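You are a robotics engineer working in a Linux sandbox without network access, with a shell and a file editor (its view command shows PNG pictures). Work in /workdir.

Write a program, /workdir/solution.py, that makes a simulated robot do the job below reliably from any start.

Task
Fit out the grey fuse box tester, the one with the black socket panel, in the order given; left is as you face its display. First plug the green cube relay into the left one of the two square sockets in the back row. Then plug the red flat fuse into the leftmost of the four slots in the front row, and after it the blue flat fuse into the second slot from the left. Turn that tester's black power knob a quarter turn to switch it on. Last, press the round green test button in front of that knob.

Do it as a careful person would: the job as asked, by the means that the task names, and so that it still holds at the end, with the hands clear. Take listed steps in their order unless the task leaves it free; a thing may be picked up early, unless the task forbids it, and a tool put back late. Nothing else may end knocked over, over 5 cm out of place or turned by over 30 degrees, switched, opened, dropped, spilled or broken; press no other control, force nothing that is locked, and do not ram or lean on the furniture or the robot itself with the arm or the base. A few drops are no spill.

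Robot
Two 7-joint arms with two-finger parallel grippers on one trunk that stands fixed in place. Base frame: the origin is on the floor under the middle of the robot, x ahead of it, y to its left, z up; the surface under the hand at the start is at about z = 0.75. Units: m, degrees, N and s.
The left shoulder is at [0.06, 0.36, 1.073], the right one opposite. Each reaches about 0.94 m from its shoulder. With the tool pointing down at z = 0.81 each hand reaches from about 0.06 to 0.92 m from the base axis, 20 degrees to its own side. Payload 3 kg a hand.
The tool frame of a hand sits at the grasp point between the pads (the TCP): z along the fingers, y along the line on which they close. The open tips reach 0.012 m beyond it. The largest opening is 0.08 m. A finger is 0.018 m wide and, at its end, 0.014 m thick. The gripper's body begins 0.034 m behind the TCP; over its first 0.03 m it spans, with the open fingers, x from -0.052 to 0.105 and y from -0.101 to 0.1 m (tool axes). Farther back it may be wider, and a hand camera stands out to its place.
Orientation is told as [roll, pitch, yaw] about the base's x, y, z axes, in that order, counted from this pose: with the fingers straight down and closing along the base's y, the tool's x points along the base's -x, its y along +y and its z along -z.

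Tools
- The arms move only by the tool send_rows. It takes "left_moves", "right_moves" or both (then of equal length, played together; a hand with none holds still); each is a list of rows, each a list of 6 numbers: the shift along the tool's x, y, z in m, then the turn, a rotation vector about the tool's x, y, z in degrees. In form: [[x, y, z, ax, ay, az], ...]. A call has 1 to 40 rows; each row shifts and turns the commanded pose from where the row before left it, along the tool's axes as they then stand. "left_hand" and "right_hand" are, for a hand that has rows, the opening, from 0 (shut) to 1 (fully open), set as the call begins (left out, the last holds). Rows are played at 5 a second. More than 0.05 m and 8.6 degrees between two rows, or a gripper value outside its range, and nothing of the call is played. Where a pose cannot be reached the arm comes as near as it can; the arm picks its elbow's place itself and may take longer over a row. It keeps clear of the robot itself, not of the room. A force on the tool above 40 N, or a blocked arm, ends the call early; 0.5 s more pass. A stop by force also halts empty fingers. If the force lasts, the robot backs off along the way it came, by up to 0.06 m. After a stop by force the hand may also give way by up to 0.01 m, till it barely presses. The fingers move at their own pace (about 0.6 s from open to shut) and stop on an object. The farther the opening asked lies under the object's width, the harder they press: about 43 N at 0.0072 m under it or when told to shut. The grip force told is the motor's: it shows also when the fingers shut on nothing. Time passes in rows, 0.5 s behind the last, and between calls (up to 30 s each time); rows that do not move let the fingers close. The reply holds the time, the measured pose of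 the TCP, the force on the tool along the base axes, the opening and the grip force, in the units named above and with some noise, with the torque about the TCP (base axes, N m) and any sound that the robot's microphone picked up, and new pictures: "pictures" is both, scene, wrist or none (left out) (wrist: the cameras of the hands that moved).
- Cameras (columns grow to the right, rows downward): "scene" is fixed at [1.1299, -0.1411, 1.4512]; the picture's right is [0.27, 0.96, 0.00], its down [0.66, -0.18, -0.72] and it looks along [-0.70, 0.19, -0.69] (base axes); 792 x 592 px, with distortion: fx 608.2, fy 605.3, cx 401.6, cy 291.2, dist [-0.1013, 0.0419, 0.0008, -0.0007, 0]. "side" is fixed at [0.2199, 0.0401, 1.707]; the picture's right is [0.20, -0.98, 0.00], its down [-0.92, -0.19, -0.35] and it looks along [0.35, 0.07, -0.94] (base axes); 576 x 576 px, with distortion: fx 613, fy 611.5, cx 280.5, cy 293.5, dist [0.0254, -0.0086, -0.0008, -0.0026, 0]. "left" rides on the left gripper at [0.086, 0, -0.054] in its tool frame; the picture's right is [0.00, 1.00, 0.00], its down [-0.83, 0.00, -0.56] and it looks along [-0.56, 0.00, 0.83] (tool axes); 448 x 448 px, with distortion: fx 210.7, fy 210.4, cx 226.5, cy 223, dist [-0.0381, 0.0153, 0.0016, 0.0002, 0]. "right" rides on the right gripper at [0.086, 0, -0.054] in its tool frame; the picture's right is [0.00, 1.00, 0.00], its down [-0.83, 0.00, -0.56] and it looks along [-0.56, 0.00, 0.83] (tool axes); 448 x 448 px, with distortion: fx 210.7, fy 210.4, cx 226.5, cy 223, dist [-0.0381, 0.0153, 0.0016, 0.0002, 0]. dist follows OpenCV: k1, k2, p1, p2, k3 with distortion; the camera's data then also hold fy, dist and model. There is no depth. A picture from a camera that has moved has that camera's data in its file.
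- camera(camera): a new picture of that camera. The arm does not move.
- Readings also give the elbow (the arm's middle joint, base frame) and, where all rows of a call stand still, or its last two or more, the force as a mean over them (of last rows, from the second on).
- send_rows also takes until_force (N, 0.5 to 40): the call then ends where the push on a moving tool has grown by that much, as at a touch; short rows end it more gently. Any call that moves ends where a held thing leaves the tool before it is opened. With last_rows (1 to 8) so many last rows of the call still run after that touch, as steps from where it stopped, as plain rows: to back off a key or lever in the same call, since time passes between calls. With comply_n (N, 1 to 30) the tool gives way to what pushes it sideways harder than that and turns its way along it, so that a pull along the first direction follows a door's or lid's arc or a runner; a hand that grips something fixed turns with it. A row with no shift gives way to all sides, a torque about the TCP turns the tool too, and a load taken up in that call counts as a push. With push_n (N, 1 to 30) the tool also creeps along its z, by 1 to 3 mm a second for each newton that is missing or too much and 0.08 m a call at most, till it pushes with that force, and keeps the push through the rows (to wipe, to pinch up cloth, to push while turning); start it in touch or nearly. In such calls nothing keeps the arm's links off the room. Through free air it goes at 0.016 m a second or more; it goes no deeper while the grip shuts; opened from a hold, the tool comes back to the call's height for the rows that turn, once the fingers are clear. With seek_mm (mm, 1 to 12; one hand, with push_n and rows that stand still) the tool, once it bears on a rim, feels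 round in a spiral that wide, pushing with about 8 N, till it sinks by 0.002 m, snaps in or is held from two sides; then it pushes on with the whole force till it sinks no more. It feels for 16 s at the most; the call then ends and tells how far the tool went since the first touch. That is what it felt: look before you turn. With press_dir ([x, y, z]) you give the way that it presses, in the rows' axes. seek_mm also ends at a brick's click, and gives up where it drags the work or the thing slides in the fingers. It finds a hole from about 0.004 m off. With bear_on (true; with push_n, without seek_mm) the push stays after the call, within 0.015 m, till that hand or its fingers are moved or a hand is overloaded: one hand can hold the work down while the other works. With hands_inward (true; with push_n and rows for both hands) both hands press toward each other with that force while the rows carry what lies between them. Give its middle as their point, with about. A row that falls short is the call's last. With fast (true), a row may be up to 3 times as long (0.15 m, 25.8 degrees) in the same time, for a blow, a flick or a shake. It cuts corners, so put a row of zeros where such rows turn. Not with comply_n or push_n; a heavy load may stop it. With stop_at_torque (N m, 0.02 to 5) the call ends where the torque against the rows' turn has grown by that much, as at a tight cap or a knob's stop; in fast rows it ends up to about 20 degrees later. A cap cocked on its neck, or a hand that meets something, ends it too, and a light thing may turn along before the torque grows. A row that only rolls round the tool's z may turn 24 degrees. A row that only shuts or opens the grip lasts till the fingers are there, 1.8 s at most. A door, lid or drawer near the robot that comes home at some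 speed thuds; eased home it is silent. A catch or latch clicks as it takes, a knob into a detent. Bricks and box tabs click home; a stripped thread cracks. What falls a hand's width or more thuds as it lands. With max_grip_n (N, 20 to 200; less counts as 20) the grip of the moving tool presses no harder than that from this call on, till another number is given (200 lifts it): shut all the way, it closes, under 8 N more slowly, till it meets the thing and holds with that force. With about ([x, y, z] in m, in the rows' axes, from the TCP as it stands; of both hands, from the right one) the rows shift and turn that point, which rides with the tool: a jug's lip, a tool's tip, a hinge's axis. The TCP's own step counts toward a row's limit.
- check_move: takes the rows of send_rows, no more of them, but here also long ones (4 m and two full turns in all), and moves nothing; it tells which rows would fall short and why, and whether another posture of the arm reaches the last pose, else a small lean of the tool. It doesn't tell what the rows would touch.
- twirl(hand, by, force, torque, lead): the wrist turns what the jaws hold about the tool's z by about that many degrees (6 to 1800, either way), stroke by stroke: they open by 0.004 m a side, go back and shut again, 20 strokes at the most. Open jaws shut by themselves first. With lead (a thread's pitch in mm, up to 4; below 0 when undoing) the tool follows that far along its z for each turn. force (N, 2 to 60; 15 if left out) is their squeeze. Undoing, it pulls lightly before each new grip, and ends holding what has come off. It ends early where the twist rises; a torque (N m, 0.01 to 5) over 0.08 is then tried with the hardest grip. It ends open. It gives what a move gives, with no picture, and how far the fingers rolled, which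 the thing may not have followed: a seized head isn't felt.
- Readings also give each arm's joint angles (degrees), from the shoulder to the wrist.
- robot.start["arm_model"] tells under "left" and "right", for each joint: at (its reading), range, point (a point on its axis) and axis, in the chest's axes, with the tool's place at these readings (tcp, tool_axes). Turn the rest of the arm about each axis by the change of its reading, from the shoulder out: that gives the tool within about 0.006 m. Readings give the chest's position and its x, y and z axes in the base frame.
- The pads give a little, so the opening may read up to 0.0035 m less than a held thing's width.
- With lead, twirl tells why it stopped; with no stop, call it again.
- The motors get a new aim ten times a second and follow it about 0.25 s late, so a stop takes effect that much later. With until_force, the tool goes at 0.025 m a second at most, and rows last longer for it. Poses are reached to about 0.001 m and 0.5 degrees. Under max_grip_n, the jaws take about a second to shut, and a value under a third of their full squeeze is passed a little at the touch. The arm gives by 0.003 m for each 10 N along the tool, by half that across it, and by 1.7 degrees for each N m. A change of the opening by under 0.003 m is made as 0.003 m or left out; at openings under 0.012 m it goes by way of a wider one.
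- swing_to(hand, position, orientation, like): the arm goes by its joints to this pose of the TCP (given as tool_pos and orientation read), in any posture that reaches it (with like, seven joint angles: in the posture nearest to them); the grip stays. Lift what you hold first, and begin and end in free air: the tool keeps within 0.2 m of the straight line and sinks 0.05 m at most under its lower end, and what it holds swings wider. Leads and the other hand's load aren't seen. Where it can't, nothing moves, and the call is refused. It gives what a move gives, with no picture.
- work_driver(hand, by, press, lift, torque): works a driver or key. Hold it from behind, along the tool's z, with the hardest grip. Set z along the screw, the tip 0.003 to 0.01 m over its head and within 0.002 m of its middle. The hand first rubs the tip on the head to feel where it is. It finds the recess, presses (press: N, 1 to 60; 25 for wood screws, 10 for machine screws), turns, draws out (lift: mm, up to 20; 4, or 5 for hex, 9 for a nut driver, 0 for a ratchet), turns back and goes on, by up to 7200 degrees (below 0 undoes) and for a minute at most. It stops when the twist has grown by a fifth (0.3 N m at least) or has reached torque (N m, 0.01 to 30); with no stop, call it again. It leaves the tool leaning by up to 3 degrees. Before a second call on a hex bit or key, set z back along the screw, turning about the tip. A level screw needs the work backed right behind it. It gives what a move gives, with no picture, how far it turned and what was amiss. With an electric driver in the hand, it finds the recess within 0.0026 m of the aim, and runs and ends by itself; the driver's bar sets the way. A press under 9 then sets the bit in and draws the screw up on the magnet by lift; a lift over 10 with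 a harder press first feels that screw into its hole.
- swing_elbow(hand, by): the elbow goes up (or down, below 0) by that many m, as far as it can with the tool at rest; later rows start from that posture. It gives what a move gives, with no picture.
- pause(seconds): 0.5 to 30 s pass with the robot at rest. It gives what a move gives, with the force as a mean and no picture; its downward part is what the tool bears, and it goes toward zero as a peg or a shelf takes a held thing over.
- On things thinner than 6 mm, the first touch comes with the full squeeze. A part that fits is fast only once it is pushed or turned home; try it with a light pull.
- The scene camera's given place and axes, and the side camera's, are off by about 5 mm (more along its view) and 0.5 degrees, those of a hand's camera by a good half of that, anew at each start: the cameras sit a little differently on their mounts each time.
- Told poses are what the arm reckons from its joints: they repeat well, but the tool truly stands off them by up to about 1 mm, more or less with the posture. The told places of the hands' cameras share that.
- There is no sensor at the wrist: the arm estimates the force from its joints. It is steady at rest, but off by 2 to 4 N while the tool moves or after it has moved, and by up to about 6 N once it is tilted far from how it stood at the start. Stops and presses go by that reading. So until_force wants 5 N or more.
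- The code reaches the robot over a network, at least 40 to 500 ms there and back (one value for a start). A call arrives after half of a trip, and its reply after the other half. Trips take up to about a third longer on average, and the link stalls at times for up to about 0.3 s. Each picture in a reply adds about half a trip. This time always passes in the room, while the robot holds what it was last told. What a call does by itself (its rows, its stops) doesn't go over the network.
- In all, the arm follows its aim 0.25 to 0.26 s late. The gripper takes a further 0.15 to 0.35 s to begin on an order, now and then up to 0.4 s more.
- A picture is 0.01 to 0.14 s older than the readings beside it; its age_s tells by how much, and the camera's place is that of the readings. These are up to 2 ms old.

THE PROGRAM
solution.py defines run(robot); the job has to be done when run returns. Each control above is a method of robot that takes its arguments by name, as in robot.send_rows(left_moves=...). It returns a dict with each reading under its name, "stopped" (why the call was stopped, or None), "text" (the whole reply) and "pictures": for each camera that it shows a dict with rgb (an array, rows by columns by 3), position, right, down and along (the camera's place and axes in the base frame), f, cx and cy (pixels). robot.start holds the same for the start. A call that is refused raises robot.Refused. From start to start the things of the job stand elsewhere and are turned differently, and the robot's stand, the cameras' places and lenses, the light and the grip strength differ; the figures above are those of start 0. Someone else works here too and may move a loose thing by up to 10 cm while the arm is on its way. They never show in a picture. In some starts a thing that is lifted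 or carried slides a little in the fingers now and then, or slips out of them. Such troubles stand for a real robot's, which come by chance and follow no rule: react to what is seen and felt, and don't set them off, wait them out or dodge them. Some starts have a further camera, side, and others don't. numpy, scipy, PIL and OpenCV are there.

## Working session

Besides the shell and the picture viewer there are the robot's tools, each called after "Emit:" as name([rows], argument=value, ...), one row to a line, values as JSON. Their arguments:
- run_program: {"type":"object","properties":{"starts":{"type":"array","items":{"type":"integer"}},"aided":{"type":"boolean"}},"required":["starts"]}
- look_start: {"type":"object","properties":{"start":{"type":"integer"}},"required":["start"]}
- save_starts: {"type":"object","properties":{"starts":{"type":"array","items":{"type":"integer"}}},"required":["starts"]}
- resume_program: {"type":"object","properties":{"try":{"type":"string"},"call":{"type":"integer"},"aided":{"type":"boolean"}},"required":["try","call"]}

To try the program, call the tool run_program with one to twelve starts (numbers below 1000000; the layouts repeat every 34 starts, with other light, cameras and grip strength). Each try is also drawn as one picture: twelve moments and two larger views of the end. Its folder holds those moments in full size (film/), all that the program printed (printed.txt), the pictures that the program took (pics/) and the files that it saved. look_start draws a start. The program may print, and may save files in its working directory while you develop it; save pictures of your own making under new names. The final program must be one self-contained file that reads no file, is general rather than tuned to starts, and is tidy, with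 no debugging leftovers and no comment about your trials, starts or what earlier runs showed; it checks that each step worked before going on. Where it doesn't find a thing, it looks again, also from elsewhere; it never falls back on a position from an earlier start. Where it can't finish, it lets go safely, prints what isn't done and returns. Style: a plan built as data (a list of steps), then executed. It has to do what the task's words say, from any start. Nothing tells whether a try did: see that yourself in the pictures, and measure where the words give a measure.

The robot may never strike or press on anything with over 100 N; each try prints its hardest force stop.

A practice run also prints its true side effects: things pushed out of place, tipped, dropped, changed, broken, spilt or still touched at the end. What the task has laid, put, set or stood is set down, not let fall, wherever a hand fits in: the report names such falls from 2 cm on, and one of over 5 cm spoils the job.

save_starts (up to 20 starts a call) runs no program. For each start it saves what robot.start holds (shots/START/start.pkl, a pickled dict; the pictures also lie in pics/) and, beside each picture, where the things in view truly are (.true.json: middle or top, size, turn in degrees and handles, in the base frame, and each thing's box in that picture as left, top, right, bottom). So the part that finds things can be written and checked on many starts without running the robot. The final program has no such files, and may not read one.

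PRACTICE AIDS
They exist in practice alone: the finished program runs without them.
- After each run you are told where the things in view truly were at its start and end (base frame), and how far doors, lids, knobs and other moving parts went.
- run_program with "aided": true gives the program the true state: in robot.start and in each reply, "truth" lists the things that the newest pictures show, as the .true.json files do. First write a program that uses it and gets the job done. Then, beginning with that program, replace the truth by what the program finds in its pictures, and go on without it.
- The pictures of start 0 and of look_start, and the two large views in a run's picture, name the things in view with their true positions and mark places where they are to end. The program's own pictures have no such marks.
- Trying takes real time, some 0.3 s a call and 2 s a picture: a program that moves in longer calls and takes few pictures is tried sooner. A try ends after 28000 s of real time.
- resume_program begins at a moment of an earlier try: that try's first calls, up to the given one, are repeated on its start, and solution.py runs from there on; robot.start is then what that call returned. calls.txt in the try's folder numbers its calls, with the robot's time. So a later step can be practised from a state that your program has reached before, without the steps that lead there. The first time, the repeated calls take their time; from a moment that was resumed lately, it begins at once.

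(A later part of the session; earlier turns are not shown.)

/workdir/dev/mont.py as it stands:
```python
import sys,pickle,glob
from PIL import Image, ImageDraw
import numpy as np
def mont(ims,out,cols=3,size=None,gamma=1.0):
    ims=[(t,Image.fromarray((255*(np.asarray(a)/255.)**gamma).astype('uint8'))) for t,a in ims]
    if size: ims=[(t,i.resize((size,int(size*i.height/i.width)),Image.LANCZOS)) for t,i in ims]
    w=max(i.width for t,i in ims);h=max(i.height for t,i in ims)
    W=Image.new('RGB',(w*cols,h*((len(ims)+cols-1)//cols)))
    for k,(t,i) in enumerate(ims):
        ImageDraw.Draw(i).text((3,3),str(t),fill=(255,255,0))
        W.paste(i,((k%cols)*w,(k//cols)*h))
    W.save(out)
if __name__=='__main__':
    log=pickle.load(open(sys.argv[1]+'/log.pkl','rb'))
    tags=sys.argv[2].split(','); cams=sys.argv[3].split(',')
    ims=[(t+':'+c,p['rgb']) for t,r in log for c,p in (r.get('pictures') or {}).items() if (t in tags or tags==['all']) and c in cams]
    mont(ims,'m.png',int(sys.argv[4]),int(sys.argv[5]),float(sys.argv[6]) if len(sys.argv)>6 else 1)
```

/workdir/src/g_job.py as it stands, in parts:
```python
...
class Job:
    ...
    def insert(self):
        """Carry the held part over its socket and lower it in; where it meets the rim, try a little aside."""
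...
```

Emit:
run_program(starts=[3,5,7,12,17,25], aided=true)

```text
start 3: the program ran to its end; ended at 434 s after 304 calls; force stops 0; side effects: none; picture: runs/018_start3/film.png
truly, at the start (base frame, m): cube relay middle [0.52, 0.214, 0.768], turned -69.0 degrees; fuse box tester horn relay socket top [0.722, 0.06, 0.79], turned -90.0 degrees; flat-pin fuse middle [0.45, 0.033, 0.754], turned 180.0 degrees; fuse box tester ten-amp slot top [0.645, 0.088, 0.79], turned -90.0 degrees; flat-pin fuse middle [0.45, -0.087, 0.754], turned 180.0 degrees; fuse box tester fifteen-amp slot top [0.645, 0.033, 0.79], turned -90.0 degrees; fuse box tester power switch middle [0.74, -0.165, 0.793], turned to 0.0 degrees (shut 0.0, open 90.0); fuse box tester test button middle [0.645, -0.165, 0.786], slid to -0.0 (shut 0.0, open 0.005); wire bundle middle [0.62, -0.43, 0.758], turned 179.0 degrees; flat-pin fuse middle [0.704, -0.348, 0.754], turned -104.0 degrees; flat-pin fuse middle [0.705, -0.286, 0.754], turned -74.0 degrees; wire bundle middle [0.62, -0.48, 0.758], turned -179.0 degrees; flat-pin fuse middle [0.754, -0.338, 0.754], turned -76.0 degrees; flat-pin fuse middle [0.755, -0.302, 0.754], turned -106.0 degrees; wire bundle middle [0.62, -0.53, 0.758], turned -179.0 degrees
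truly, at the end (base frame, m): cube relay middle [0.721, 0.059, 0.808], turned -90.0 degrees; fuse box tester horn relay socket top [0.722, 0.06, 0.79], turned -90.0 degrees; flat-pin fuse middle [0.647, 0.088, 0.807], turned -90.0 degrees; fuse box tester ten-amp slot top [0.645, 0.088, 0.79], turned -90.0 degrees; flat-pin fuse middle [0.647, 0.033, 0.807], turned -90.0 degrees; fuse box tester fifteen-amp slot top [0.645, 0.033, 0.79], turned -90.0 degrees; fuse box tester power switch middle [0.74, -0.165, 0.793], turned to 90.0 degrees (shut 0.0, open 90.0); fuse box tester test button middle [0.645, -0.165, 0.786], slid to -0.0 (shut 0.0, open 0.005); taping machine winding ring middle [0.51, -0.701, 0.834], turned to -0.0 degrees (shut 0.0, open 360.0); taping machine hood middle [0.511, -0.751, 0.873], turned to -0.0 degrees (shut 0.0, open 85.0); continuity tester test button middle [0.645, 0.535, 0.791], slid to -0.0 (shut 0.0, open 0.005); taping machine carriage middle [0.566, -0.701, 0.825], slid to 0.0 (shut 0.0, open 0.098); wire bundle middle [0.62, -0.48, 0.758], turned -179.0 degrees; wire bundle middle [0.62, -0.43, 0.758], turned 179.0 degrees; wire bundle middle [0.62, -0.53, 0.758], turned -179.0 degrees; continuity tester probe clamp middle [0.702, 0.715, 0.885], turned to 80.0 degrees (shut 0.0, open 80.0)
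truly, parts that move: fuse box tester power switch turns from 0 (shut) to 90 (open) degrees: 0 at the start, 0 to 90 on the way, 90 at the end; fuse box tester test button slides from 0 (shut) to 5 (open) mm: -0 at the start, -0 to 5 on the way, -0 at the end; taping machine winding ring turns from 0 (shut) to 360 (open) degrees: -0 at the start, -0 to -0 on the way, -0 at the end; taping machine hood turns from 0 (shut) to 85 (open) degrees: -0 at the start, -0 to -0 on the way, -0 at the end; taping machine carriage slides from 0 (shut) to 98 (open) mm: 0 at the start, 0 to 0 on the way, 0 at the end; fuse box tester fifteen-amp contact slides from 0 (shut) to 2 (open) mm: -0 at the start, -0 to 2 on the way, 2 at the end; fuse box tester twenty-amp contact slides from 0 (shut) to 2 (open) mm: -0 at the start, -0 to -0 on the way, -0 at the end; fuse box tester ten-amp contact slides from 0 (shut) to 2 (open) mm: -0 at the start, -0 to 2 on the way, 2 at the end

start 5: the program ran to its end; ended at 486 s after 356 calls; force stops 1, the hardest at 40 N; side effects: none; picture: runs/018_start5/film.png
truly, at the start (base frame, m): cube relay middle [0.636, 0.29, 0.768], turned 146.0 degrees; fuse box tester horn relay socket top [0.722, 0.11, 0.79], turned -90.0 degrees; flat-pin fuse middle [0.45, 0.083, 0.754], turned -180.0 degrees; fuse box tester ten-amp slot top [0.645, 0.138, 0.79], turned -90.0 degrees; flat-pin fuse middle [0.45, -0.037, 0.754], turned -180.0 degrees; fuse box tester fifteen-amp slot top [0.645, 0.083, 0.79], turned -90.0 degrees; fuse box tester power switch middle [0.74, -0.115, 0.793], turned to 0.0 degrees (shut 0.0, open 90.0); fuse box tester test button middle [0.645, -0.115, 0.786], slid to -0.0 (shut 0.0, open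 0.005); fuse box tester thirty-amp contact middle [0.645, -0.027, 0.791], slid to -0.0 (shut 0.0, open 0.002); fuse box tester ten-amp contact middle [0.645, 0.138, 0.791], slid to -0.0 (shut 0.0, open 0.002); flat-pin fuse middle [0.705, -0.236, 0.754], turned -74.0 degrees; fuse box tester fifteen-amp contact middle [0.645, 0.083, 0.791], slid to -0.0 (shut 0.0, open 0.002); flat-pin fuse middle [0.705, -0.298, 0.754], turned -103.0 degrees; flat-pin fuse middle [0.755, -0.251, 0.754], turned -106.0 degrees; wire bundle middle [0.62, -0.38, 0.758], turned 179.0 degrees; fuse box tester twenty-amp contact middle [0.645, 0.028, 0.791], slid to -0.0 (shut 0.0, open 0.002)
truly, at the end (base frame, m): cube relay middle [0.721, 0.11, 0.808], turned 90.0 degrees; fuse box tester horn relay socket top [0.722, 0.11, 0.79], turned -90.0 degrees; flat-pin fuse middle [0.647, 0.138, 0.807], turned -90.0 degrees; fuse box tester ten-amp slot top [0.645, 0.138, 0.79], turned -90.0 degrees; flat-pin fuse middle [0.647, 0.082, 0.807], turned -90.0 degrees; fuse box tester fifteen-amp slot top [0.645, 0.083, 0.79], turned -90.0 degrees; fuse box tester power switch middle [0.74, -0.115, 0.793], turned to 90.0 degrees (shut 0.0, open 90.0); fuse box tester test button middle [0.645, -0.115, 0.786], slid to -0.0 (shut 0.0, open 0.005); taping machine winding ring middle [0.51, -0.651, 0.834], turned to -0.0 degrees (shut 0.0, open 360.0); taping machine hood middle [0.511, -0.701, 0.873], turned to -0.0 degrees (shut 0.0, open 85.0); taping machine carriage middle [0.566, -0.651, 0.825], slid to 0.0 (shut 0.0, open 0.098); continuity tester test button middle [0.645, 0.585, 0.791], slid to -0.0 (shut 0.0, open 0.005); wire bundle middle [0.62, -0.48, 0.758], turned -179.0 degrees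; wire bundle middle [0.62, -0.43, 0.758], turned -179.0 degrees; wire bundle middle [0.62, -0.38, 0.758], turned 179.0 degrees; continuity tester power switch middle [0.74, 0.585, 0.798], turned to 0.0 degrees (shut 0.0, open 90.0)
truly, parts that move: fuse box tester power switch turns from 0 (shut) to 90 (open) degrees: 0 at the start, 0 to 90 on the way, 90 at the end; fuse box tester test button slides from 0 (shut) to 5 (open) mm: -0 at the start, -0 to 5 on the way, -0 at the end; fuse box tester thirty-amp contact slides from 0 (shut) to 2 (open) mm: -0 at the start, -0 to -0 on the way, -0 at the end; fuse box tester ten-amp contact slides from 0 (shut) to 2 (open) mm: -0 at the start, -0 to 2 on the way, 2 at the end; fuse box tester fifteen-amp contact slides from 0 (shut) to 2 (open) mm: -0 at the start, -0 to 2 on the way, 2 at the end; fuse box tester twenty-amp contact slides from 0 (shut) to 2 (open) mm: -0 at the start, -0 to -0 on the way, -0 at the end; continuity tester test button slides from 0 (shut) to 5 (open) mm: -0 at the start, -0 to -0 on the way, -0 at the end; continuity tester power switch turns from 0 (shut) to 90 (open) degrees: 0 at the start, 0 to 0 on the way, 0 at the end

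start 7: the program ran to its end; ended at 754 s after 480 calls; force stops 0; side effects: none; picture: runs/018_start7/film.png
truly, at the start (base frame, m): cube relay middle [0.611, 0.196, 0.768], turned 100.0 degrees; fuse box tester horn relay socket top [0.722, 0.06, 0.79], turned -90.0 degrees; flat-pin fuse middle [0.45, 0.033, 0.754], turned 180.0 degrees; fuse box tester ten-amp slot top [0.645, 0.088, 0.79], turned -90.0 degrees; flat-pin fuse middle [0.45, -0.087, 0.754], turned 180.0 degrees; fuse box tester fifteen-amp slot top [0.645, 0.033, 0.79], turned -90.0 degrees; fuse box tester power switch middle [0.74, -0.165, 0.793], turned to 0.0 degrees (shut 0.0, open 90.0); fuse box tester test button middle [0.645, -0.165, 0.786], slid to -0.0 (shut 0.0, open 0.005); flat-pin fuse middle [0.705, -0.286, 0.754], turned -74.0 degrees; wire bundle middle [0.62, -0.43, 0.758], turned 179.0 degrees; flat-pin fuse middle [0.704, -0.348, 0.754], turned -104.0 degrees; flat-pin fuse middle [0.755, -0.302, 0.754], turned -106.0 degrees; flat-pin fuse middle [0.754, -0.338, 0.754], turned -76.0 degrees; wire bundle middle [0.62, -0.48, 0.758], turned -179.0 degrees; wire bundle middle [0.62, -0.53, 0.758], turned -179.0 degrees; cube relay middle [0.85, -0.292, 0.768], turned -179.0 degrees
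truly, at the end (base frame, m): cube relay middle [0.722, 0.06, 0.808], turned 90.0 degrees; fuse box tester horn relay socket top [0.722, 0.06, 0.79], turned -90.0 degrees; flat-pin fuse middle [0.644, 0.088, 0.807], turned -90.0 degrees; fuse box tester ten-amp slot top [0.645, 0.088, 0.79], turned -90.0 degrees; flat-pin fuse middle [0.46, 0.03, 0.754], turned -92.0 degrees; fuse box tester fifteen-amp slot top [0.645, 0.033, 0.79], turned -90.0 degrees; fuse box tester power switch middle [0.74, -0.165, 0.793], turned to 0.0 degrees (shut 0.0, open 90.0); fuse box tester test button middle [0.645, -0.165, 0.786], slid to -0.0 (shut 0.0, open 0.005); taping machine winding ring middle [0.51, -0.701, 0.834], turned to -0.0 degrees (shut 0.0, open 360.0); taping machine hood middle [0.511, -0.751, 0.873], turned to -0.0 degrees (shut 0.0, open 85.0); continuity tester test button middle [0.645, 0.535, 0.791], slid to -0.0 (shut 0.0, open 0.005); taping machine carriage middle [0.566, -0.701, 0.825], slid to 0.0 (shut 0.0, open 0.098); wire bundle middle [0.62, -0.48, 0.758], turned -179.0 degrees; wire bundle middle [0.62, -0.43, 0.758], turned 179.0 degrees; wire bundle middle [0.62, -0.53, 0.758], turned -179.0 degrees; continuity tester power switch middle [0.74, 0.535, 0.798], turned to 0.0 degrees (shut 0.0, open 90.0)
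truly, parts that move: fuse box tester power switch turns from 0 (shut) to 90 (open) degrees: 0 at the start, 0 to 0 on the way, 0 at the end; fuse box tester test button slides from 0 (shut) to 5 (open) mm: -0 at the start, -0 to -0 on the way, -0 at the end; taping machine hood turns from 0 (shut) to 85 (open) degrees: -0 at the start, -0 to -0 on the way, -0 at the end; fuse box tester twenty-amp contact slides from 0 (shut) to 2 (open) mm: -0 at the start, -0 to -0 on the way, -0 at the end; fuse box tester fifteen-amp contact slides from 0 (shut) to 2 (open) mm: -0 at the start, -0 to 2 on the way, -0 at the end; fuse box tester ten-amp contact slides from 0 (shut) to 2 (open) mm: -0 at the start, -0 to 2 on the way, 2 at the end; fuse box tester thirty-amp contact slides from 0 (shut) to 2 (open) mm: -0 at the start, -0 to -0 on the way, -0 at the end; continuity tester test button slides from 0 (shut) to 5 (open) mm: -0 at the start, -0 to -0 on the way, -0 at the end

start 12: the program ran to its end; ended at 525 s after 364 calls; force stops 0; side effects: none; picture: runs/018_start12/film.png
truly, at the start (base frame, m): cube relay middle [0.503, 0.227, 0.768], turned 87.0 degrees; fuse box tester horn relay socket top [0.722, 0.01, 0.79], turned -90.0 degrees; flat-pin fuse middle [0.45, -0.017, 0.754], turned -180.0 degrees; fuse box tester ten-amp slot top [0.645, 0.038, 0.79], turned -90.0 degrees; flat-pin fuse middle [0.45, -0.137, 0.754], turned -180.0 degrees; fuse box tester fifteen-amp slot top [0.645, -0.017, 0.79], turned -90.0 degrees; fuse box tester power switch middle [0.74, -0.215, 0.793], turned to 0.0 degrees (shut 0.0, open 90.0); fuse box tester test button middle [0.645, -0.215, 0.786], slid to -0.0 (shut 0.0, open 0.005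); fuse box tester thirty-amp contact middle [0.645, -0.127, 0.791], slid to -0.0 (shut 0.0, open 0.002); fuse box tester ten-amp contact middle [0.645, 0.038, 0.791], slid to -0.0 (shut 0.0, open 0.002); fuse box tester twenty-amp contact middle [0.645, -0.072, 0.791], slid to -0.0 (shut 0.0, open 0.002); fuse box tester fifteen-amp contact middle [0.645, -0.017, 0.791], slid to -0.0 (shut 0.0, open 0.002); flat-pin fuse middle [0.705, -0.336, 0.754], turned -74.0 degrees; flat-pin fuse middle [0.705, -0.398, 0.754], turned -103.0 degrees; wire bundle middle [0.62, -0.48, 0.758], turned 179.0 degrees; flat-pin fuse middle [0.755, -0.351, 0.754], turned -106.0 degrees
truly, at the end (base frame, m): cube relay middle [0.722, 0.01, 0.808], turned 90.0 degrees; fuse box tester horn relay socket top [0.722, 0.01, 0.79], turned -90.0 degrees; flat-pin fuse middle [0.647, 0.038, 0.807], turned -90.0 degrees; fuse box tester ten-amp slot top [0.645, 0.038, 0.79], turned -90.0 degrees; flat-pin fuse middle [0.643, -0.017, 0.807], turned -90.0 degrees; fuse box tester fifteen-amp slot top [0.645, -0.017, 0.79], turned -90.0 degrees; fuse box tester power switch middle [0.74, -0.215, 0.793], turned to 90.0 degrees (shut 0.0, open 90.0); fuse box tester test button middle [0.645, -0.215, 0.786], slid to -0.0 (shut 0.0, open 0.005); wire bundle middle [0.62, -0.48, 0.758], turned 179.0 degrees; wire bundle middle [0.62, -0.53, 0.758], turned -179.0 degrees; taping machine winding ring middle [0.51, -0.751, 0.834], turned to -0.0 degrees (shut 0.0, open 360.0); wire bundle middle [0.62, -0.58, 0.758], turned -179.0 degrees; taping machine hood middle [0.511, -0.801, 0.873], turned to -0.0 degrees (shut 0.0, open 85.0); taping machine carriage middle [0.566, -0.751, 0.825], slid to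 0.0 (shut 0.0, open 0.098); flat-pin fuse middle [0.705, -0.398, 0.754], turned -103.0 degrees
truly, parts that move: fuse box tester power switch turns from 0 (shut) to 90 (open) degrees: 0 at the start, 0 to 90 on the way, 90 at the end; fuse box tester test button slides from 0 (shut) to 5 (open) mm: -0 at the start, -0 to 5 on the way, -0 at the end; fuse box tester thirty-amp contact slides from 0 (shut) to 2 (open) mm: -0 at the start, -0 to -0 on the way, -0 at the end; fuse box tester ten-amp contact slides from 0 (shut) to 2 (open) mm: -0 at the start, -0 to 2 on the way, 2 at the end; fuse box tester twenty-amp contact slides from 0 (shut) to 2 (open) mm: -0 at the start, -0 to -0 on the way, -0 at the end; fuse box tester fifteen-amp contact slides from 0 (shut) to 2 (open) mm: -0 at the start, -0 to 2 on the way, 2 at the end; taping machine winding ring turns from 0 (shut) to 360 (open) degrees: -0 at the start, -0 to -0 on the way, -0 at the end; taping machine hood turns from 0 (shut) to 85 (open) degrees: -0 at the start, -0 to -0 on the way, -0 at the end

start 17: the program ran to its end; ended at 420 s after 292 calls; force stops 1, the hardest at 40 N; side effects: none; picture: runs/018_start17/film.png
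truly, at the start (base frame, m): cube relay middle [0.313, 0.15, 0.768], turned -136.0 degrees; fuse box tester horn relay socket top [0.672, 0.06, 0.79], turned -90.0 degrees; flat-pin fuse middle [0.4, 0.033, 0.754], turned -180.0 degrees; fuse box tester ten-amp slot top [0.595, 0.088, 0.79], turned -90.0 degrees; flat-pin fuse middle [0.4, -0.087, 0.754], turned -180.0 degrees; fuse box tester fifteen-amp slot top [0.595, 0.033, 0.79], turned -90.0 degrees; fuse box tester power switch middle [0.69, -0.165, 0.793], turned to 0.0 degrees (shut 0.0, open 90.0); fuse box tester test button middle [0.595, -0.165, 0.786], slid to -0.0 (shut 0.0, open 0.005); flat-pin fuse middle [0.655, -0.286, 0.754], turned -74.0 degrees; wire bundle middle [0.57, -0.43, 0.758], turned 179.0 degrees; flat-pin fuse middle [0.655, -0.348, 0.754], turned -103.0 degrees; fuse box tester ten-amp contact middle [0.595, 0.088, 0.791], slid to -0.0 (shut 0.0, open 0.002); flat-pin fuse middle [0.705, -0.301, 0.754], turned -106.0 degrees; flat-pin fuse middle [0.704, -0.338, 0.754], turned -76.0 degrees; wire bundle middle [0.57, -0.48, 0.758], turned -179.0 degrees; wire bundle middle [0.57, -0.53, 0.758], turned -179.0 degrees
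truly, at the end (base frame, m): cube relay middle [0.673, 0.06, 0.808], turned -180.0 degrees; fuse box tester horn relay socket top [0.672, 0.06, 0.79], turned -90.0 degrees; flat-pin fuse middle [0.596, 0.088, 0.807], turned -90.0 degrees; fuse box tester ten-amp slot top [0.595, 0.088, 0.79], turned -90.0 degrees; flat-pin fuse middle [0.595, 0.033, 0.807], turned -90.0 degrees; fuse box tester fifteen-amp slot top [0.595, 0.033, 0.79], turned -90.0 degrees; fuse box tester power switch middle [0.69, -0.165, 0.793], turned to 90.0 degrees (shut 0.0, open 90.0); fuse box tester test button middle [0.595, -0.165, 0.786], slid to -0.0 (shut 0.0, open 0.005); continuity tester test button middle [0.595, 0.535, 0.791], slid to -0.0 (shut 0.0, open 0.005); taping machine winding ring middle [0.46, -0.701, 0.834], turned to -0.0 degrees (shut 0.0, open 360.0); taping machine hood middle [0.461, -0.751, 0.873], turned to -0.0 degrees (shut 0.0, open 85.0); wire bundle middle [0.57, -0.48, 0.758], turned -179.0 degrees; taping machine carriage middle [0.516, -0.701, 0.825], slid to 0.0 (shut 0.0, open 0.098); wire bundle middle [0.57, -0.43, 0.758], turned 179.0 degrees; wire bundle middle [0.57, -0.53, 0.758], turned -179.0 degrees; continuity tester probe clamp middle [0.652, 0.715, 0.885], turned to 80.0 degrees (shut 0.0, open 80.0)
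truly, parts that move: fuse box tester power switch turns from 0 (shut) to 90 (open) degrees: 0 at the start, 0 to 90 on the way, 90 at the end; fuse box tester test button slides from 0 (shut) to 5 (open) mm: -0 at the start, -0 to 5 on the way, -0 at the end; fuse box tester ten-amp contact slides from 0 (shut) to 2 (open) mm: -0 at the start, -0 to 2 on the way, 2 at the end; taping machine hood turns from 0 (shut) to 85 (open) degrees: -0 at the start, -0 to -0 on the way, -0 at the end; taping machine carriage slides from 0 (shut) to 98 (open) mm: 0 at the start, 0 to 0 on the way, 0 at the end; fuse box tester fifteen-amp contact slides from 0 (shut) to 2 (open) mm: -0 at the start, -0 to 2 on the way, 2 at the end; fuse box tester twenty-amp contact slides from 0 (shut) to 2 (open) mm: -0 at the start, -0 to -0 on the way, -0 at the end; fuse box tester thirty-amp contact slides from 0 (shut) to 2 (open) mm: -0 at the start, -0 to -0 on the way, -0 at the end

start 25: the program ran to its end; ended at 254 s after 180 calls; force stops 0; side effects: none; picture: runs/018_start25/film.png
truly, at the start (base frame, m): cube relay middle [0.414, 0.209, 0.768], turned 28.0 degrees; fuse box tester horn relay socket top [0.672, 0.11, 0.79], turned -90.0 degrees; flat-pin fuse middle [0.4, 0.083, 0.754], turned 180.0 degrees; fuse box tester ten-amp slot top [0.595, 0.138, 0.79], turned -90.0 degrees; flat-pin fuse middle [0.4, -0.037, 0.754], turned 180.0 degrees; fuse box tester fifteen-amp slot top [0.595, 0.083, 0.79], turned -90.0 degrees; fuse box tester power switch middle [0.69, -0.115, 0.793], turned to 0.0 degrees (shut 0.0, open 90.0); fuse box tester test button middle [0.595, -0.115, 0.786], slid to -0.0 (shut 0.0, open 0.005); fuse box tester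 ten-amp contact middle [0.595, 0.138, 0.791], slid to -0.0 (shut 0.0, open 0.002); fuse box tester fifteen-amp contact middle [0.595, 0.083, 0.791], slid to -0.0 (shut 0.0, open 0.002); fuse box tester thirty-amp contact middle [0.595, -0.027, 0.791], slid to -0.0 (shut 0.0, open 0.002); fuse box tester twenty-amp contact middle [0.595, 0.028, 0.791], slid to -0.0 (shut 0.0, open 0.002); flat-pin fuse middle [0.655, -0.236, 0.754], turned -74.0 degrees; wire bundle middle [0.57, -0.38, 0.758], turned 179.0 degrees; flat-pin fuse middle [0.654, -0.298, 0.754], turned -104.0 degrees; flat-pin fuse middle [0.705, -0.252, 0.754], turned -106.0 degrees
truly, at the end (base frame, m): cube relay middle [0.671, 0.11, 0.808], turned -1.0 degrees; fuse box tester horn relay socket top [0.672, 0.11, 0.79], turned -90.0 degrees; flat-pin fuse middle [0.597, 0.138, 0.807], turned -90.0 degrees; fuse box tester ten-amp slot top [0.595, 0.138, 0.79], turned -90.0 degrees; flat-pin fuse middle [0.596, 0.082, 0.807], turned -90.0 degrees; fuse box tester fifteen-amp slot top [0.595, 0.083, 0.79], turned -90.0 degrees; fuse box tester power switch middle [0.69, -0.115, 0.793], turned to 90.0 degrees (shut 0.0, open 90.0); fuse box tester test button middle [0.595, -0.115, 0.786], slid to -0.0 (shut 0.0, open 0.005); taping machine winding ring middle [0.46, -0.651, 0.834], turned to -0.0 degrees (shut 0.0, open 360.0); taping machine hood middle [0.461, -0.701, 0.873], turned to -0.0 degrees (shut 0.0, open 85.0); taping machine carriage middle [0.516, -0.651, 0.825], slid to 0.0 (shut 0.0, open 0.098); wire bundle middle [0.57, -0.48, 0.758], turned -179.0 degrees; continuity tester test button middle [0.595, 0.585, 0.791], slid to -0.0 (shut 0.0, open 0.005); wire bundle middle [0.57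, -0.43, 0.758], turned -179.0 degrees; wire bundle middle [0.57, -0.38, 0.758], turned 179.0 degrees; continuity tester probe clamp middle [0.652, 0.765, 0.885], turned to 80.0 degrees (shut 0.0, open 80.0)
truly, parts that move: fuse box tester power switch turns from 0 (shut) to 90 (open) degrees: 0 at the start, 0 to 90 on the way, 90 at the end; fuse box tester test button slides from 0 (shut) to 5 (open) mm: -0 at the start, -0 to 5 on the way, -0 at the end; fuse box tester ten-amp contact slides from 0 (shut) to 2 (open) mm: -0 at the start, -0 to 2 on the way, 2 at the end; fuse box tester fifteen-amp contact slides from 0 (shut) to 2 (open) mm: -0 at the start, -0 to 2 on the way, 2 at the end; fuse box tester thirty-amp contact slides from 0 (shut) to 2 (open) mm: -0 at the start, -0 to -0 on the way, -0 at the end; fuse box tester twenty-amp contact slides from 0 (shut) to 2 (open) mm: -0 at the start, -0 to -0 on the way, -0 at the end; taping machine winding ring turns from 0 (shut) to 360 (open) degrees: -0 at the start, -0 to -0 on the way, -0 at the end; taping machine hood turns from 0 (shut) to 85 (open) degrees: -0 at the start, -0 to -0 on the way, -0 at the end
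```

```bash
cd /workdir; for s in 3 5 7 12 17 25; do echo "== $s"; grep -E '>>|offer|pointer|display|limit|Trace|Error' runs/018_start$s/out.txt | grep -v '>> done' | cut -c1-150 | sed 's/; the commanded.*//' | awk '{printf "%s | ", $0} END {print ""}' | cut -c1-1800; done
```

```text
== 3
>> plug in the green relay: the green relay is no longer where it was | >> plug in the green relay: the left hand was stopped: stopped in row 4 (left hand): the held thing left the tool | #81 offer short 0.1 | >> plug in the red fuse: the right hand was stopped: stopped in row 18 (right hand): the held thing left the tool | #177 offer short 0.2 | >> plug in the blue fuse: the right hand was stopped: stopped in row 9 (right hand): the held thing left the tool | #253 offer short 0.0 | #267 pointer 44 | #285 pointer -40 | #289 display lit 0.291 None | #299 display lit 0.287 0.282 | 
== 5
#41 offer short -0.6 | #94 offer short 0.4 | #128 offer short -0.1 | #142 pointer 44 | #159 pointer -34 | >> turn the power knob: the knob has not gone all the way round | #164 pointer -36 | #180 pointer -36 | >> turn the power knob: the knob has not gone all the way round | #185 pointer -34 | #203 pointer -36 | >> turn the power knob: the knob has not gone all the way round | #208 pointer -36 | #226 pointer -36 | >> turn the power knob: the knob has not gone all the way round | #231 pointer -36 | >> turn the power knob: the right hand was stopped: stopped in row 1 (right hand): the held thing left the tool | #244 pointer -12 | #262 pointer -34 | >> turn the power knob: the knob has not gone all the way round | #267 pointer -36 | #285 pointer -36 | >> turn the power knob: the knob has not gone all the way round | #290 pointer -36 | #308 pointer -34 | >> turn the power knob: the knob has not gone all the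 way round | #313 pointer -36 | #331 pointer -38 | #335 display lit 0.298 None |    #340 t466 r [0.6448, -0.1143, 0.7996] [0.3, -0.4, 3.4] 0.0003 stopped in row 2 (right hand): the force on the tool passed its limit at 40 N (the re | >> press the test button: the right hand was stopped: stopped in row 2 (right hand): the force on the tool passed its limit at 40 N (the readings are  | #351 display lit 0.293 0.309 | 
== 7
#42 offer short 0.1 | #95 offer short 0.1 | #130 offer short 0.1 | >> plug in the blue fuse: the blue fuse has slid too far in the fingers | >> plug in the blue fuse: the blue fuse has slid too far in the fingers | >> plug in the blue fuse: the blue fuse has slid too far in the fingers | >> plug in the blue fuse: the blue fuse has slid too far in the fingers | >> plug in the blue fuse: the blue fuse has slid too far in the fingers | >> plug in the blue fuse: the right hand was stopped: stopped in row 13 (right hand): the held thing left the tool | >> plug in the blue fuse: the blue fuse has slid too far in the fingers | >> plug in the blue fuse: the blue fuse has slid too far in the fingers | >> plug in the blue fuse: the right hand was stopped: stopped in row 4 (right hand): the held thing left the tool | >> plug in the blue fuse: the right hand was stopped: stopped in row 22 (right hand): the held thing left the tool | >> plug in the blue fuse: the fingers did not close on the blue fuse | >> plug in the blue fuse: the blue fuse has slid too far in the fingers | >> not done: plug in the blue fuse; turn the power knob; press the test button | 
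== 12
>> plug in the green relay: the left hand was stopped: stopped in row 1 (left hand): the held thing left the tool | >> plug in the green relay: the left hand fell short of a pose | >> plug in the green relay: the left hand fell short of a pose | >> plug in the green relay: the left hand fell short of a pose | >> plug in the green relay: the left hand fell short of a pose | >> plug in the green relay: the left hand fell short of a pose | >> plug in the green relay: the left hand fell short of a pose | >> plug in the green relay: the left hand fell short of a pose | >> plug in the green relay: the left hand fell short of a pose | >> plug in the green relay: the left hand fell short of a pose | >> plug in the green relay: the left hand was stopped: stopped in row 1 (left hand): the held thing left the tool | #242 offer short 0.3 | #280 offer short -0.2 | #313 offer short 0.1 | #327 pointer 44 | #345 pointer -42 | #349 display lit 0.319 None | #359 display lit 0.328 0.283 | 
== 17
#41 offer short 0.7 | #94 offer short 0.4 | >> plug in the blue fuse: the blue fuse is no longer where it was | >> plug in the blue fuse: the blue fuse has slid too far in the fingers | >> plug in the blue fuse: the blue fuse is no longer held as it was |    #190 t274 r [0.3337, -0.1611, 0.7646] [0.5, -2.2, -1.5] 0.045 stopped in row 13 (right hand): the force on the tool passed its limit at 40 N (the r | >> plug in the blue fuse: the right hand was stopped: stopped in row 13 (right hand): the force on the tool passed its limit at 40 N (the readings are | >> plug in the blue fuse: the right hand was stopped: stopped in row 13 (right hand): the held thing left the tool | #241 offer short 0.0 | #255 pointer 42 | #273 pointer -40 | #277 display lit 0.316 None | #287 display lit 0.308 0.245 | 
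== 25
#41 offer short 0.6 | #94 offer short 0.3 | #129 offer short -0.2 | #143 pointer 46 | #161 pointer -40 | #165 display lit 0.321 None | #175 display lit 0.31 0.254 | 
```

```bash
cd /workdir; echo 7; sed -n '/#130 offer/,$p' runs/018_start7/out.txt | grep -v tester_in | cut -c1-190 | head -32; echo 12; grep -vE 'fit |tester_in' runs/018_start12/out.txt | cut -c1-200 | sed -n '3,24p'; echo 17;  grep -vE 'fit |tester_in' runs/018_start17/out.txt | sed -n '/done: plug in the red/,/#200/p' | cut -c1-200 | head -30; echo 5; tail -9 runs/018_start5/out.txt | cut -c1-200
```

```text
7
#130 offer short 0.1
#130 let go: vs seat [-0.3, 0.1, -0.3] err [-0.5, -0.4, 0.5] yaw -90.0 tilt 0
      fit [3.1, 0.3, -0.9, -0.4, 24.0, -0.3] match [0.91, 0.94]
#140 examine blue fuse [0.645, 0.033, 0.813] ('[0.6481, 0.0328, 0.8132] z-axis [-0.29, -0.01, -0.96] y-yaw -90.4', False, 'err [2.8, -0.2, 11.9] yaw -90.0 tilt 13')
#141 choose [(0, [-1.0, 7.0]), (90, [0.0, 50.0])] [-0.0, 0.0, -14.0] 37.0 False False square
      fit [0.1, -0.0, -0.1, 0.0, 0.0, 0.2] match [1.0, 1.0, 1.0, 1.0]
#150 picked gap 0.0281 held [2.5, 0.0, 13.5] err [2.9, 0.2, 12.0] yaw -90.0 tilt 13
   #152 t205 r [0.4516, 0.0417, 0.7742] [-1.0, -0.9, 0.7] 0.0281 stopped in row 9 (right hand): touch 
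#152 let go: vs seat [-193.2, -2.8, -46.3] err [-0.4, 10.9, 8.4] yaw 0.0 tilt 58
#162 examine blue fuse [0.452, 0.03, 0.767] ('[0.4518, 0.0318, 0.7553] z-axis [0.01, 1.0, 0.0] y-yaw 179.3', True, 'err [0.7, -0.2, 1.3] yaw 0.0 tilt 90')
#163 choose [(89, [0.0, 50.0]), (0, [-0.0, -40.0])] [-10.9, -0.0, 8.0] 45.0 True True square
      fit [0.1, 0.7, 0.1, -0.5, -0.0, 0.0] match [1.0, 0.94, 1.0, 1.0]
   #171 t233 r [0.4509, 0.0385, 0.7646] [0.8, -0.4, 1.4] 0.0446 stopped in row 13 (right hand): touch 
#173 picked gap 0.0281 held [-4.3, 0.0, 12.3] err [-0.1, -0.1, -0.6] yaw 0.0 tilt 90
      fit [3.1, -1.3, 9.0, 0.0, 0.0, 0.0] match [0.55]
#176 load slid [-0.0, -1.2, 8.8] now err [0.3, -1.2, 9.4] yaw -90.0 tilt 0
>> plug in the blue fuse: the blue fuse has slid too far in the fingers
   #178 t252 r [0.4515, 0.0397, 0.7657] [-1.0, -1.2, 0.6] 0.0281 stopped in row 11 (right hand): touch 
#178 let go: vs seat [-193.4, 0.6, -59.3] err [-0.7, 0.1, -0.5] yaw -1.0 tilt 90
#189 examine blue fuse [0.451, 0.033, 0.754] ('[0.452, 0.0326, 0.7553] z-axis [0.02, 1.0, 0.0] y-yaw 178.6', True, 'err [-0.2, -0.4, 1.3] yaw -1.0 tilt 90')
#190 choose [(89, [0.0, 50.0]), (0, [-0.0, -40.0])] [-10.9, 0.0, 8.0] 45.0 True True square
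      fit [0.1, 0.5, 0.6, -0.3, 0.0, 0.0] match [0.82, 0.88, 1.0, 1.0]
   #198 t281 r [0.452, 0.0408, 0.7647] [1.1, -0.8, 1.8] 0.045 stopped in row 13 (right hand): touch 
#200 picked gap 0.0281 held [-3.7, 0.0, 13.0] err [-0.3, 0.1, -0.4] yaw -1.0 tilt 90
      fit [-18.6, 2.5, 6.7, 0.0, -0.0, 0.0] match [0.44]
#203 load slid [-0.0, 2.2, 7.5] now err [-0.1, 2.2, 8.1] yaw -90.0 tilt 1
>> plug in the blue fuse: the blue fuse has slid too far in the fingers
   #205 t301 r [0.4528, 0.0407, 0.767] [2.3, -1.6, 0.3] 0.0281 stopped in row 10 (right hand): touch 
#205 let go: vs seat [-192.3, 0.7, -57.9] err [0.4, 0.2, 0.8] yaw -1.0 tilt 90
#216 examine blue fuse [0.453, 0.033, 0.756] ('[0.4522, 0.0317, 0.7553] z-axis [0.04, 1.0, 0.0] y-yaw 177.9', True, 'err [-0.0, -0.3, 1.3] yaw -1.0 tilt 90')
#217 choose [(88, [0.0, 50.0]), (0, [-0.0, -40.0])] [-10.9, 0.0, 8.0] 45.0 True True square
      fit [0.1, 0.4, -0.1, -0.7, -0.0, 0.0] match [0.97, 0.81, 1.0, 1.0]
12
#19 calib left [-0.3, 3.2, -2.1, 0.2, -0.2, 0.4] tester [0.7217, 0.0096, 0.7899] -0.2
#27 examine green relay [0.503, 0.229, 0.765] ('[0.5029, 0.227, 0.7719] z-axis [-0.0, 0.0, 1.0] y-yaw 85.7', True, 'err [-0.1, 0.0, -0.1] yaw 87.0 tilt 0')
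#28 choose [(-4, [0.0, -0.0]), (0, [-0.0, -0.0])] [0.0, 0.0, 8.0] 44.0 False True square
#37 picked gap 0.0281 held [0.6, 0.0, 7.5] err [0.0, 0.4, -0.3] yaw 87.0 tilt 0
   #39 t50 l [0.7205, 0.0088, 0.8506] [-1.4, -0.5, -0.6] 0.0181 stopped in row 1 (left hand): the held thing left the tool 
>> plug in the green relay: the left hand was stopped: stopped in row 1 (left hand): the held thing left the tool; the commanded pose is now the measured one
#41 let go: vs seat [-219.2, 217.4, -52.4] err [-234.5, 216.1, -62.4] yaw 78.0 tilt 90
#48 examine green relay [0.503, 0.227, 0.76] None
#66 calib right [-2.9, 2.3, 0.5, 0.0, 0.2, 0.2] tester [0.7217, 0.0105, 0.7907] 0.0
   #67 right hand would fall short: row 3, 4, 5 (row 3: the arm is stretched; short by 0.026 m and 7.0 degrees; no clear posture reaches 
#67 examine green relay [0.87, -0.113, 0.765] None
#73 examine green relay [0.754, 0.019, 0.803] None
   #79 t106 l [0.6421, -0.2011, 0.9039] [-0.1, -1.9, -0.1] 0.0799  ['left hand out of reach, approached as far as the arm can: row 13 (row 13: the arm is stret']
#81 examine green relay [0.643, -0.2, 0.803] None
   #82 t109 l [0.6411, -0.1999, 0.9391] [0.8, -2.9, -1.4] 0.0799  ['left hand out of reach, approached as far as the arm can: row 2 (row 2: the arm is stretch']
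#107 examine green relay [0.728, 0.018, 0.803] None
#111 examine green relay [0.748, -0.005, 0.803] None
#119 examine green relay [0.644, -0.209, 0.803] None
#131 examine green relay [0.808, 0.091, 0.766] None
#165 examine green relay [0.729, 0.018, 0.803] ('[0.74, 0.0108, 0.8172] z-axis [0.0, 0.02, -1.0] y-yaw -100.5', False, 'err [3.0, -0.3, 3.2] yaw 78.0 tilt 90')
#166 choose [(-11, [1.0, -40.0]), (0, [0.0, 50.0])] [-6.0, 0.0, -14.0] 44.0 False False square
#175 picked gap 0.0278 held [3.7, 0.0, 14.3] err [3.7, -0.3, 3.3] yaw 79.0 tilt 90
17
>> done: plug in the red fuse
#112 examine blue fuse [0.395, -0.089, 0.756] ('[0.4003, -0.0933, 0.755] z-axis [-0.01, -1.0, -0.0] y-yaw -0.5', True, 'err [0.4, -0.3, 1.0] yaw -180.0 tilt 90')
#113 choose [(-90, [-0.0, 50.0]), (0, [0.0, -40.0])] [-10.9, 0.0, 8.0] 45.0 True True square
>> plug in the blue fuse: the blue fuse is no longer where it was
#127 examine blue fuse [0.4, -0.093, 0.755] ('[0.3319, -0.1564, 0.755] z-axis [0.05, -1.0, -0.0] y-yaw 2.6', True, 'err [-0.4, 0.6, 1.0] yaw -178.0 tilt 90')
#128 choose [(-87, [-0.0, 50.0]), (0, [0.0, -40.0])] [-10.9, 0.0, 8.0] 45.0 True True square
   #136 t176 r [0.3315, -0.1652, 0.7646] [-0.9, -2.8, 0.0] 0.0446 stopped in row 13 (right hand): touch 
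#138 picked gap 0.0283 held [-3.5, 0.0, 13.7] err [-0.0, 0.1, -0.6] yaw -178.0 tilt 90
#141 load slid [-0.0, 0.2, 9.1] now err [-0.2, 0.3, 9.0] yaw -90.0 tilt 1
>> plug in the blue fuse: the blue fuse has slid too far in the fingers
   #143 t196 r [0.3325, -0.1646, 0.7672] [1.1, -1.7, -0.5] 0.0281 stopped in row 10 (right hand): touch 
#143 let go: vs seat [-262.9, -189.5, -57.8] err [-0.2, -3.4, 0.7] yaw -176.0 tilt 90
#154 examine blue fuse [0.332, -0.156, 0.756] ('[0.3325, -0.1529, 0.755] z-axis [0.07, -1.0, -0.0] y-yaw 3.8', True, 'err [0.1, 0.1, 1.0] yaw -176.0 tilt 90')
#155 choose [(-86, [-0.0, 50.0]), (0, [0.0, -40.0])] [-10.9, -0.0, 8.0] 45.0 True True square
   #163 t226 r [0.3318, -0.16, 0.7646] [0.3, -2.2, 0.0] 0.045 stopped in row 13 (right hand): touch 
#165 picked gap 0.0283 held [-3.9, -0.0, 12.8] err [-0.0, 0.4, -0.5] yaw -177.0 tilt 90
>> plug in the blue fuse: the blue fuse is no longer held as it was
   #170 t246 r [0.334, -0.1612, 0.7655] [-0.5, -0.5, -0.9] 0.0283 stopped in row 11 (right hand): touch 
#170 let go: vs seat [-261.5, -187.1, -59.3] err [0.2, 0.0, -0.8] yaw -176.0 tilt 90
#181 examine blue fuse [0.334, -0.154, 0.754] ('[0.3337, -0.1539, 0.755] z-axis [0.06, -1.0, -0.0] y-yaw 3.6', True, 'err [0.3, 0.1, 1.0] yaw -176.0 tilt 90')
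#182 choose [(-86, [-0.0, 50.0]), (0, [0.0, -40.0])] [-10.9, 0.0, 8.0] 45.0 True True square
   #190 t274 r [0.3337, -0.1611, 0.7646] [0.5, -2.2, -1.5] 0.045 stopped in row 13 (right hand): the force on the tool passed its limit at 40 N (the readings are from after th 
>> plug in the blue fuse: the right hand was stopped: stopped in row 13 (right hand): the force on the tool passed its limit at 40 N (the readings are from after the stop); the commanded pose is now t
#199 examine blue fuse [0.334, -0.154, 0.755] ('[0.3337, -0.154, 0.755] z-axis [0.06, -1.0, -0.0] y-yaw 3.5', True, 'err [0.4, 0.0, 1.0] yaw -176.0 tilt 90')
#200 choose [(-87, [-0.0, 50.0]), (0, [0.0, -40.0])] [-10.9, 0.0, 8.0] 45.0 True True square
5
#335 display lit 0.298 None
>> done: turn the power knob
   #339 t465 r [0.6444, -0.1143, 0.7987] [-0.9, -0.3, 4.3] 0.0  ['heard: click']
   #340 t466 r [0.6448, -0.1143, 0.7996] [0.3, -0.4, 3.4] 0.0003 stopped in row 2 (right hand): the force on the tool passed its limit at 40 N (the readings are from after the 
>> press the test button: the right hand was stopped: stopped in row 2 (right hand): the force on the tool passed its limit at 40 N (the readings are from after the stop); the commanded pose is now th
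   #345 t473 r [0.6444, -0.1147, 0.7989] [-1.1, 0.0, 4.5] 0.0  ['heard: click']
#351 display lit 0.293 0.309
>> done: press the test button
>> done: take the hands away
```

```bash
cd /workdir; python3 - <<'E'
import sys,pickle
sys.path.insert(0,'dev')
from mont import mont
ims=[]
for run,ii in (('018_start7',(136,140,176,203)),('018_start17',(141,168)),('018_start12',(73,107))):
    log=pickle.load(open(f'runs/{run}/log.pkl','rb'))
    for i in ii:
        while not log[i][2].get('pictures'): i-=1
        ims.append((f'{run[4:]} {i}',list(log[i][2]['pictures'].values())[0]['rgb']))
mont(ims,'m.png',4,448,0.8)
E
grep -vE 'fit |tester_in' runs/018_start12/out.txt | cut -c1-170 | sed -n '25,50p'
```

```text
   #177 t228 l [0.4659, 0.1307, 0.7703] [-0.1, -0.6, 3.0] 0.0275 stopped in row 11 (left hand): touch 
#177 let go: vs seat [-269.2, 120.2, -48.8] err [3.5, 0.6, -4.1] yaw 90.0 tilt 180
#187 examine green relay [0.453, 0.131, 0.764] ('[0.453, 0.1304, 0.7647] z-axis [0.0, -0.0, -1.0] y-yaw -91.3', True, 'err [0.0, 0.4, 0.7] yaw 90.0 tilt 180')
#188 choose [(-1, [-0.0, 50.0]), (0, [-0.0, -40.0])] [11.5, 0.0, -1.4] 44.0 True False square
   #195 t257 l [0.4638, 0.1307, 0.7645] [-0.4, -1.3, 1.2] 0.044 stopped in row 13 (left hand): touch 
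#197 picked gap 0.0281 held [5.5, 0.0, 9.4] err [-0.0, 0.0, -0.1] yaw 90.0 tilt 180
   #199 t267 l [0.4502, 0.1314, 0.7852] [1.9, -0.5, 0.0] 0.0281  ['left hand out of reach, approached as far as the arm can: row 7 (row 7: joint 6 at its end']
>> plug in the green relay: the left hand fell short of a pose
   #201 t270 l [0.4495, 0.1307, 0.7855] [0.1, -0.6, 0.4] 0.0281  ['left hand out of reach, approached as far as the arm can: row 7 (row 7: joint 6 at its end']
>> plug in the green relay: the left hand fell short of a pose
   #203 t273 l [0.4502, 0.1304, 0.7885] [-0.5, 0.4, -0.1] 0.0281  ['left hand out of reach, approached as far as the arm can: row 6 (row 6: joint 6 at its end']
>> plug in the green relay: the left hand fell short of a pose
   #205 t276 l [0.4506, 0.1303, 0.7861] [0.2, -0.9, 0.3] 0.0281  ['left hand out of reach, approached as far as the arm can: row 7 (row 7: joint 6 at its end']
>> plug in the green relay: the left hand fell short of a pose
   #207 t278 l [0.4499, 0.1303, 0.7903] [1.6, -1.1, 0.1] 0.0281  ['left hand out of reach, approached as far as the arm can: row 5 (row 5: joint 6 at its end']
>> plug in the green relay: the left hand fell short of a pose
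   #209 t281 l [0.4498, 0.1317, 0.7869] [0.6, -0.2, -0.2] 0.0281  ['left hand out of reach, approached as far as the arm can: row 7 (row 7: joint 6 at its end']
>> plug in the green relay: the left hand fell short of a pose
   #211 t284 l [0.4501, 0.1307, 0.7862] [0.5, -2.1, 0.4] 0.0281  ['left hand out of reach, approached as far as the arm can: row 7 (row 7: joint 6 at its end']
>> plug in the green relay: the left hand fell short of a pose
   #213 t288 l [0.4497, 0.1306, 0.7808] [0.5, -0.9, 0.9] 0.0281  ['left hand out of reach, approached as far as the arm can: row 9 (row 9: joint 6 at its end']
>> plug in the green relay: the left hand fell short of a pose
   #215 t290 l [0.4498, 0.1311, 0.7888] [2.0, -1.1, 0.6] 0.0281  ['left hand out of reach, approached as far as the arm can: row 6 (row 6: joint 6 at its end']
>> plug in the green relay: the left hand fell short of a pose
   #217 t292 l [0.4505, 0.1301, 0.8002] [1.6, -1.0, 0.3] 0.0 stopped in row 1 (left hand): the held thing left the tool 
>> plug in the green relay: the left hand was stopped: stopped in row 1 (left hand): the held thing left the tool; the commanded pose is now the measured one
```

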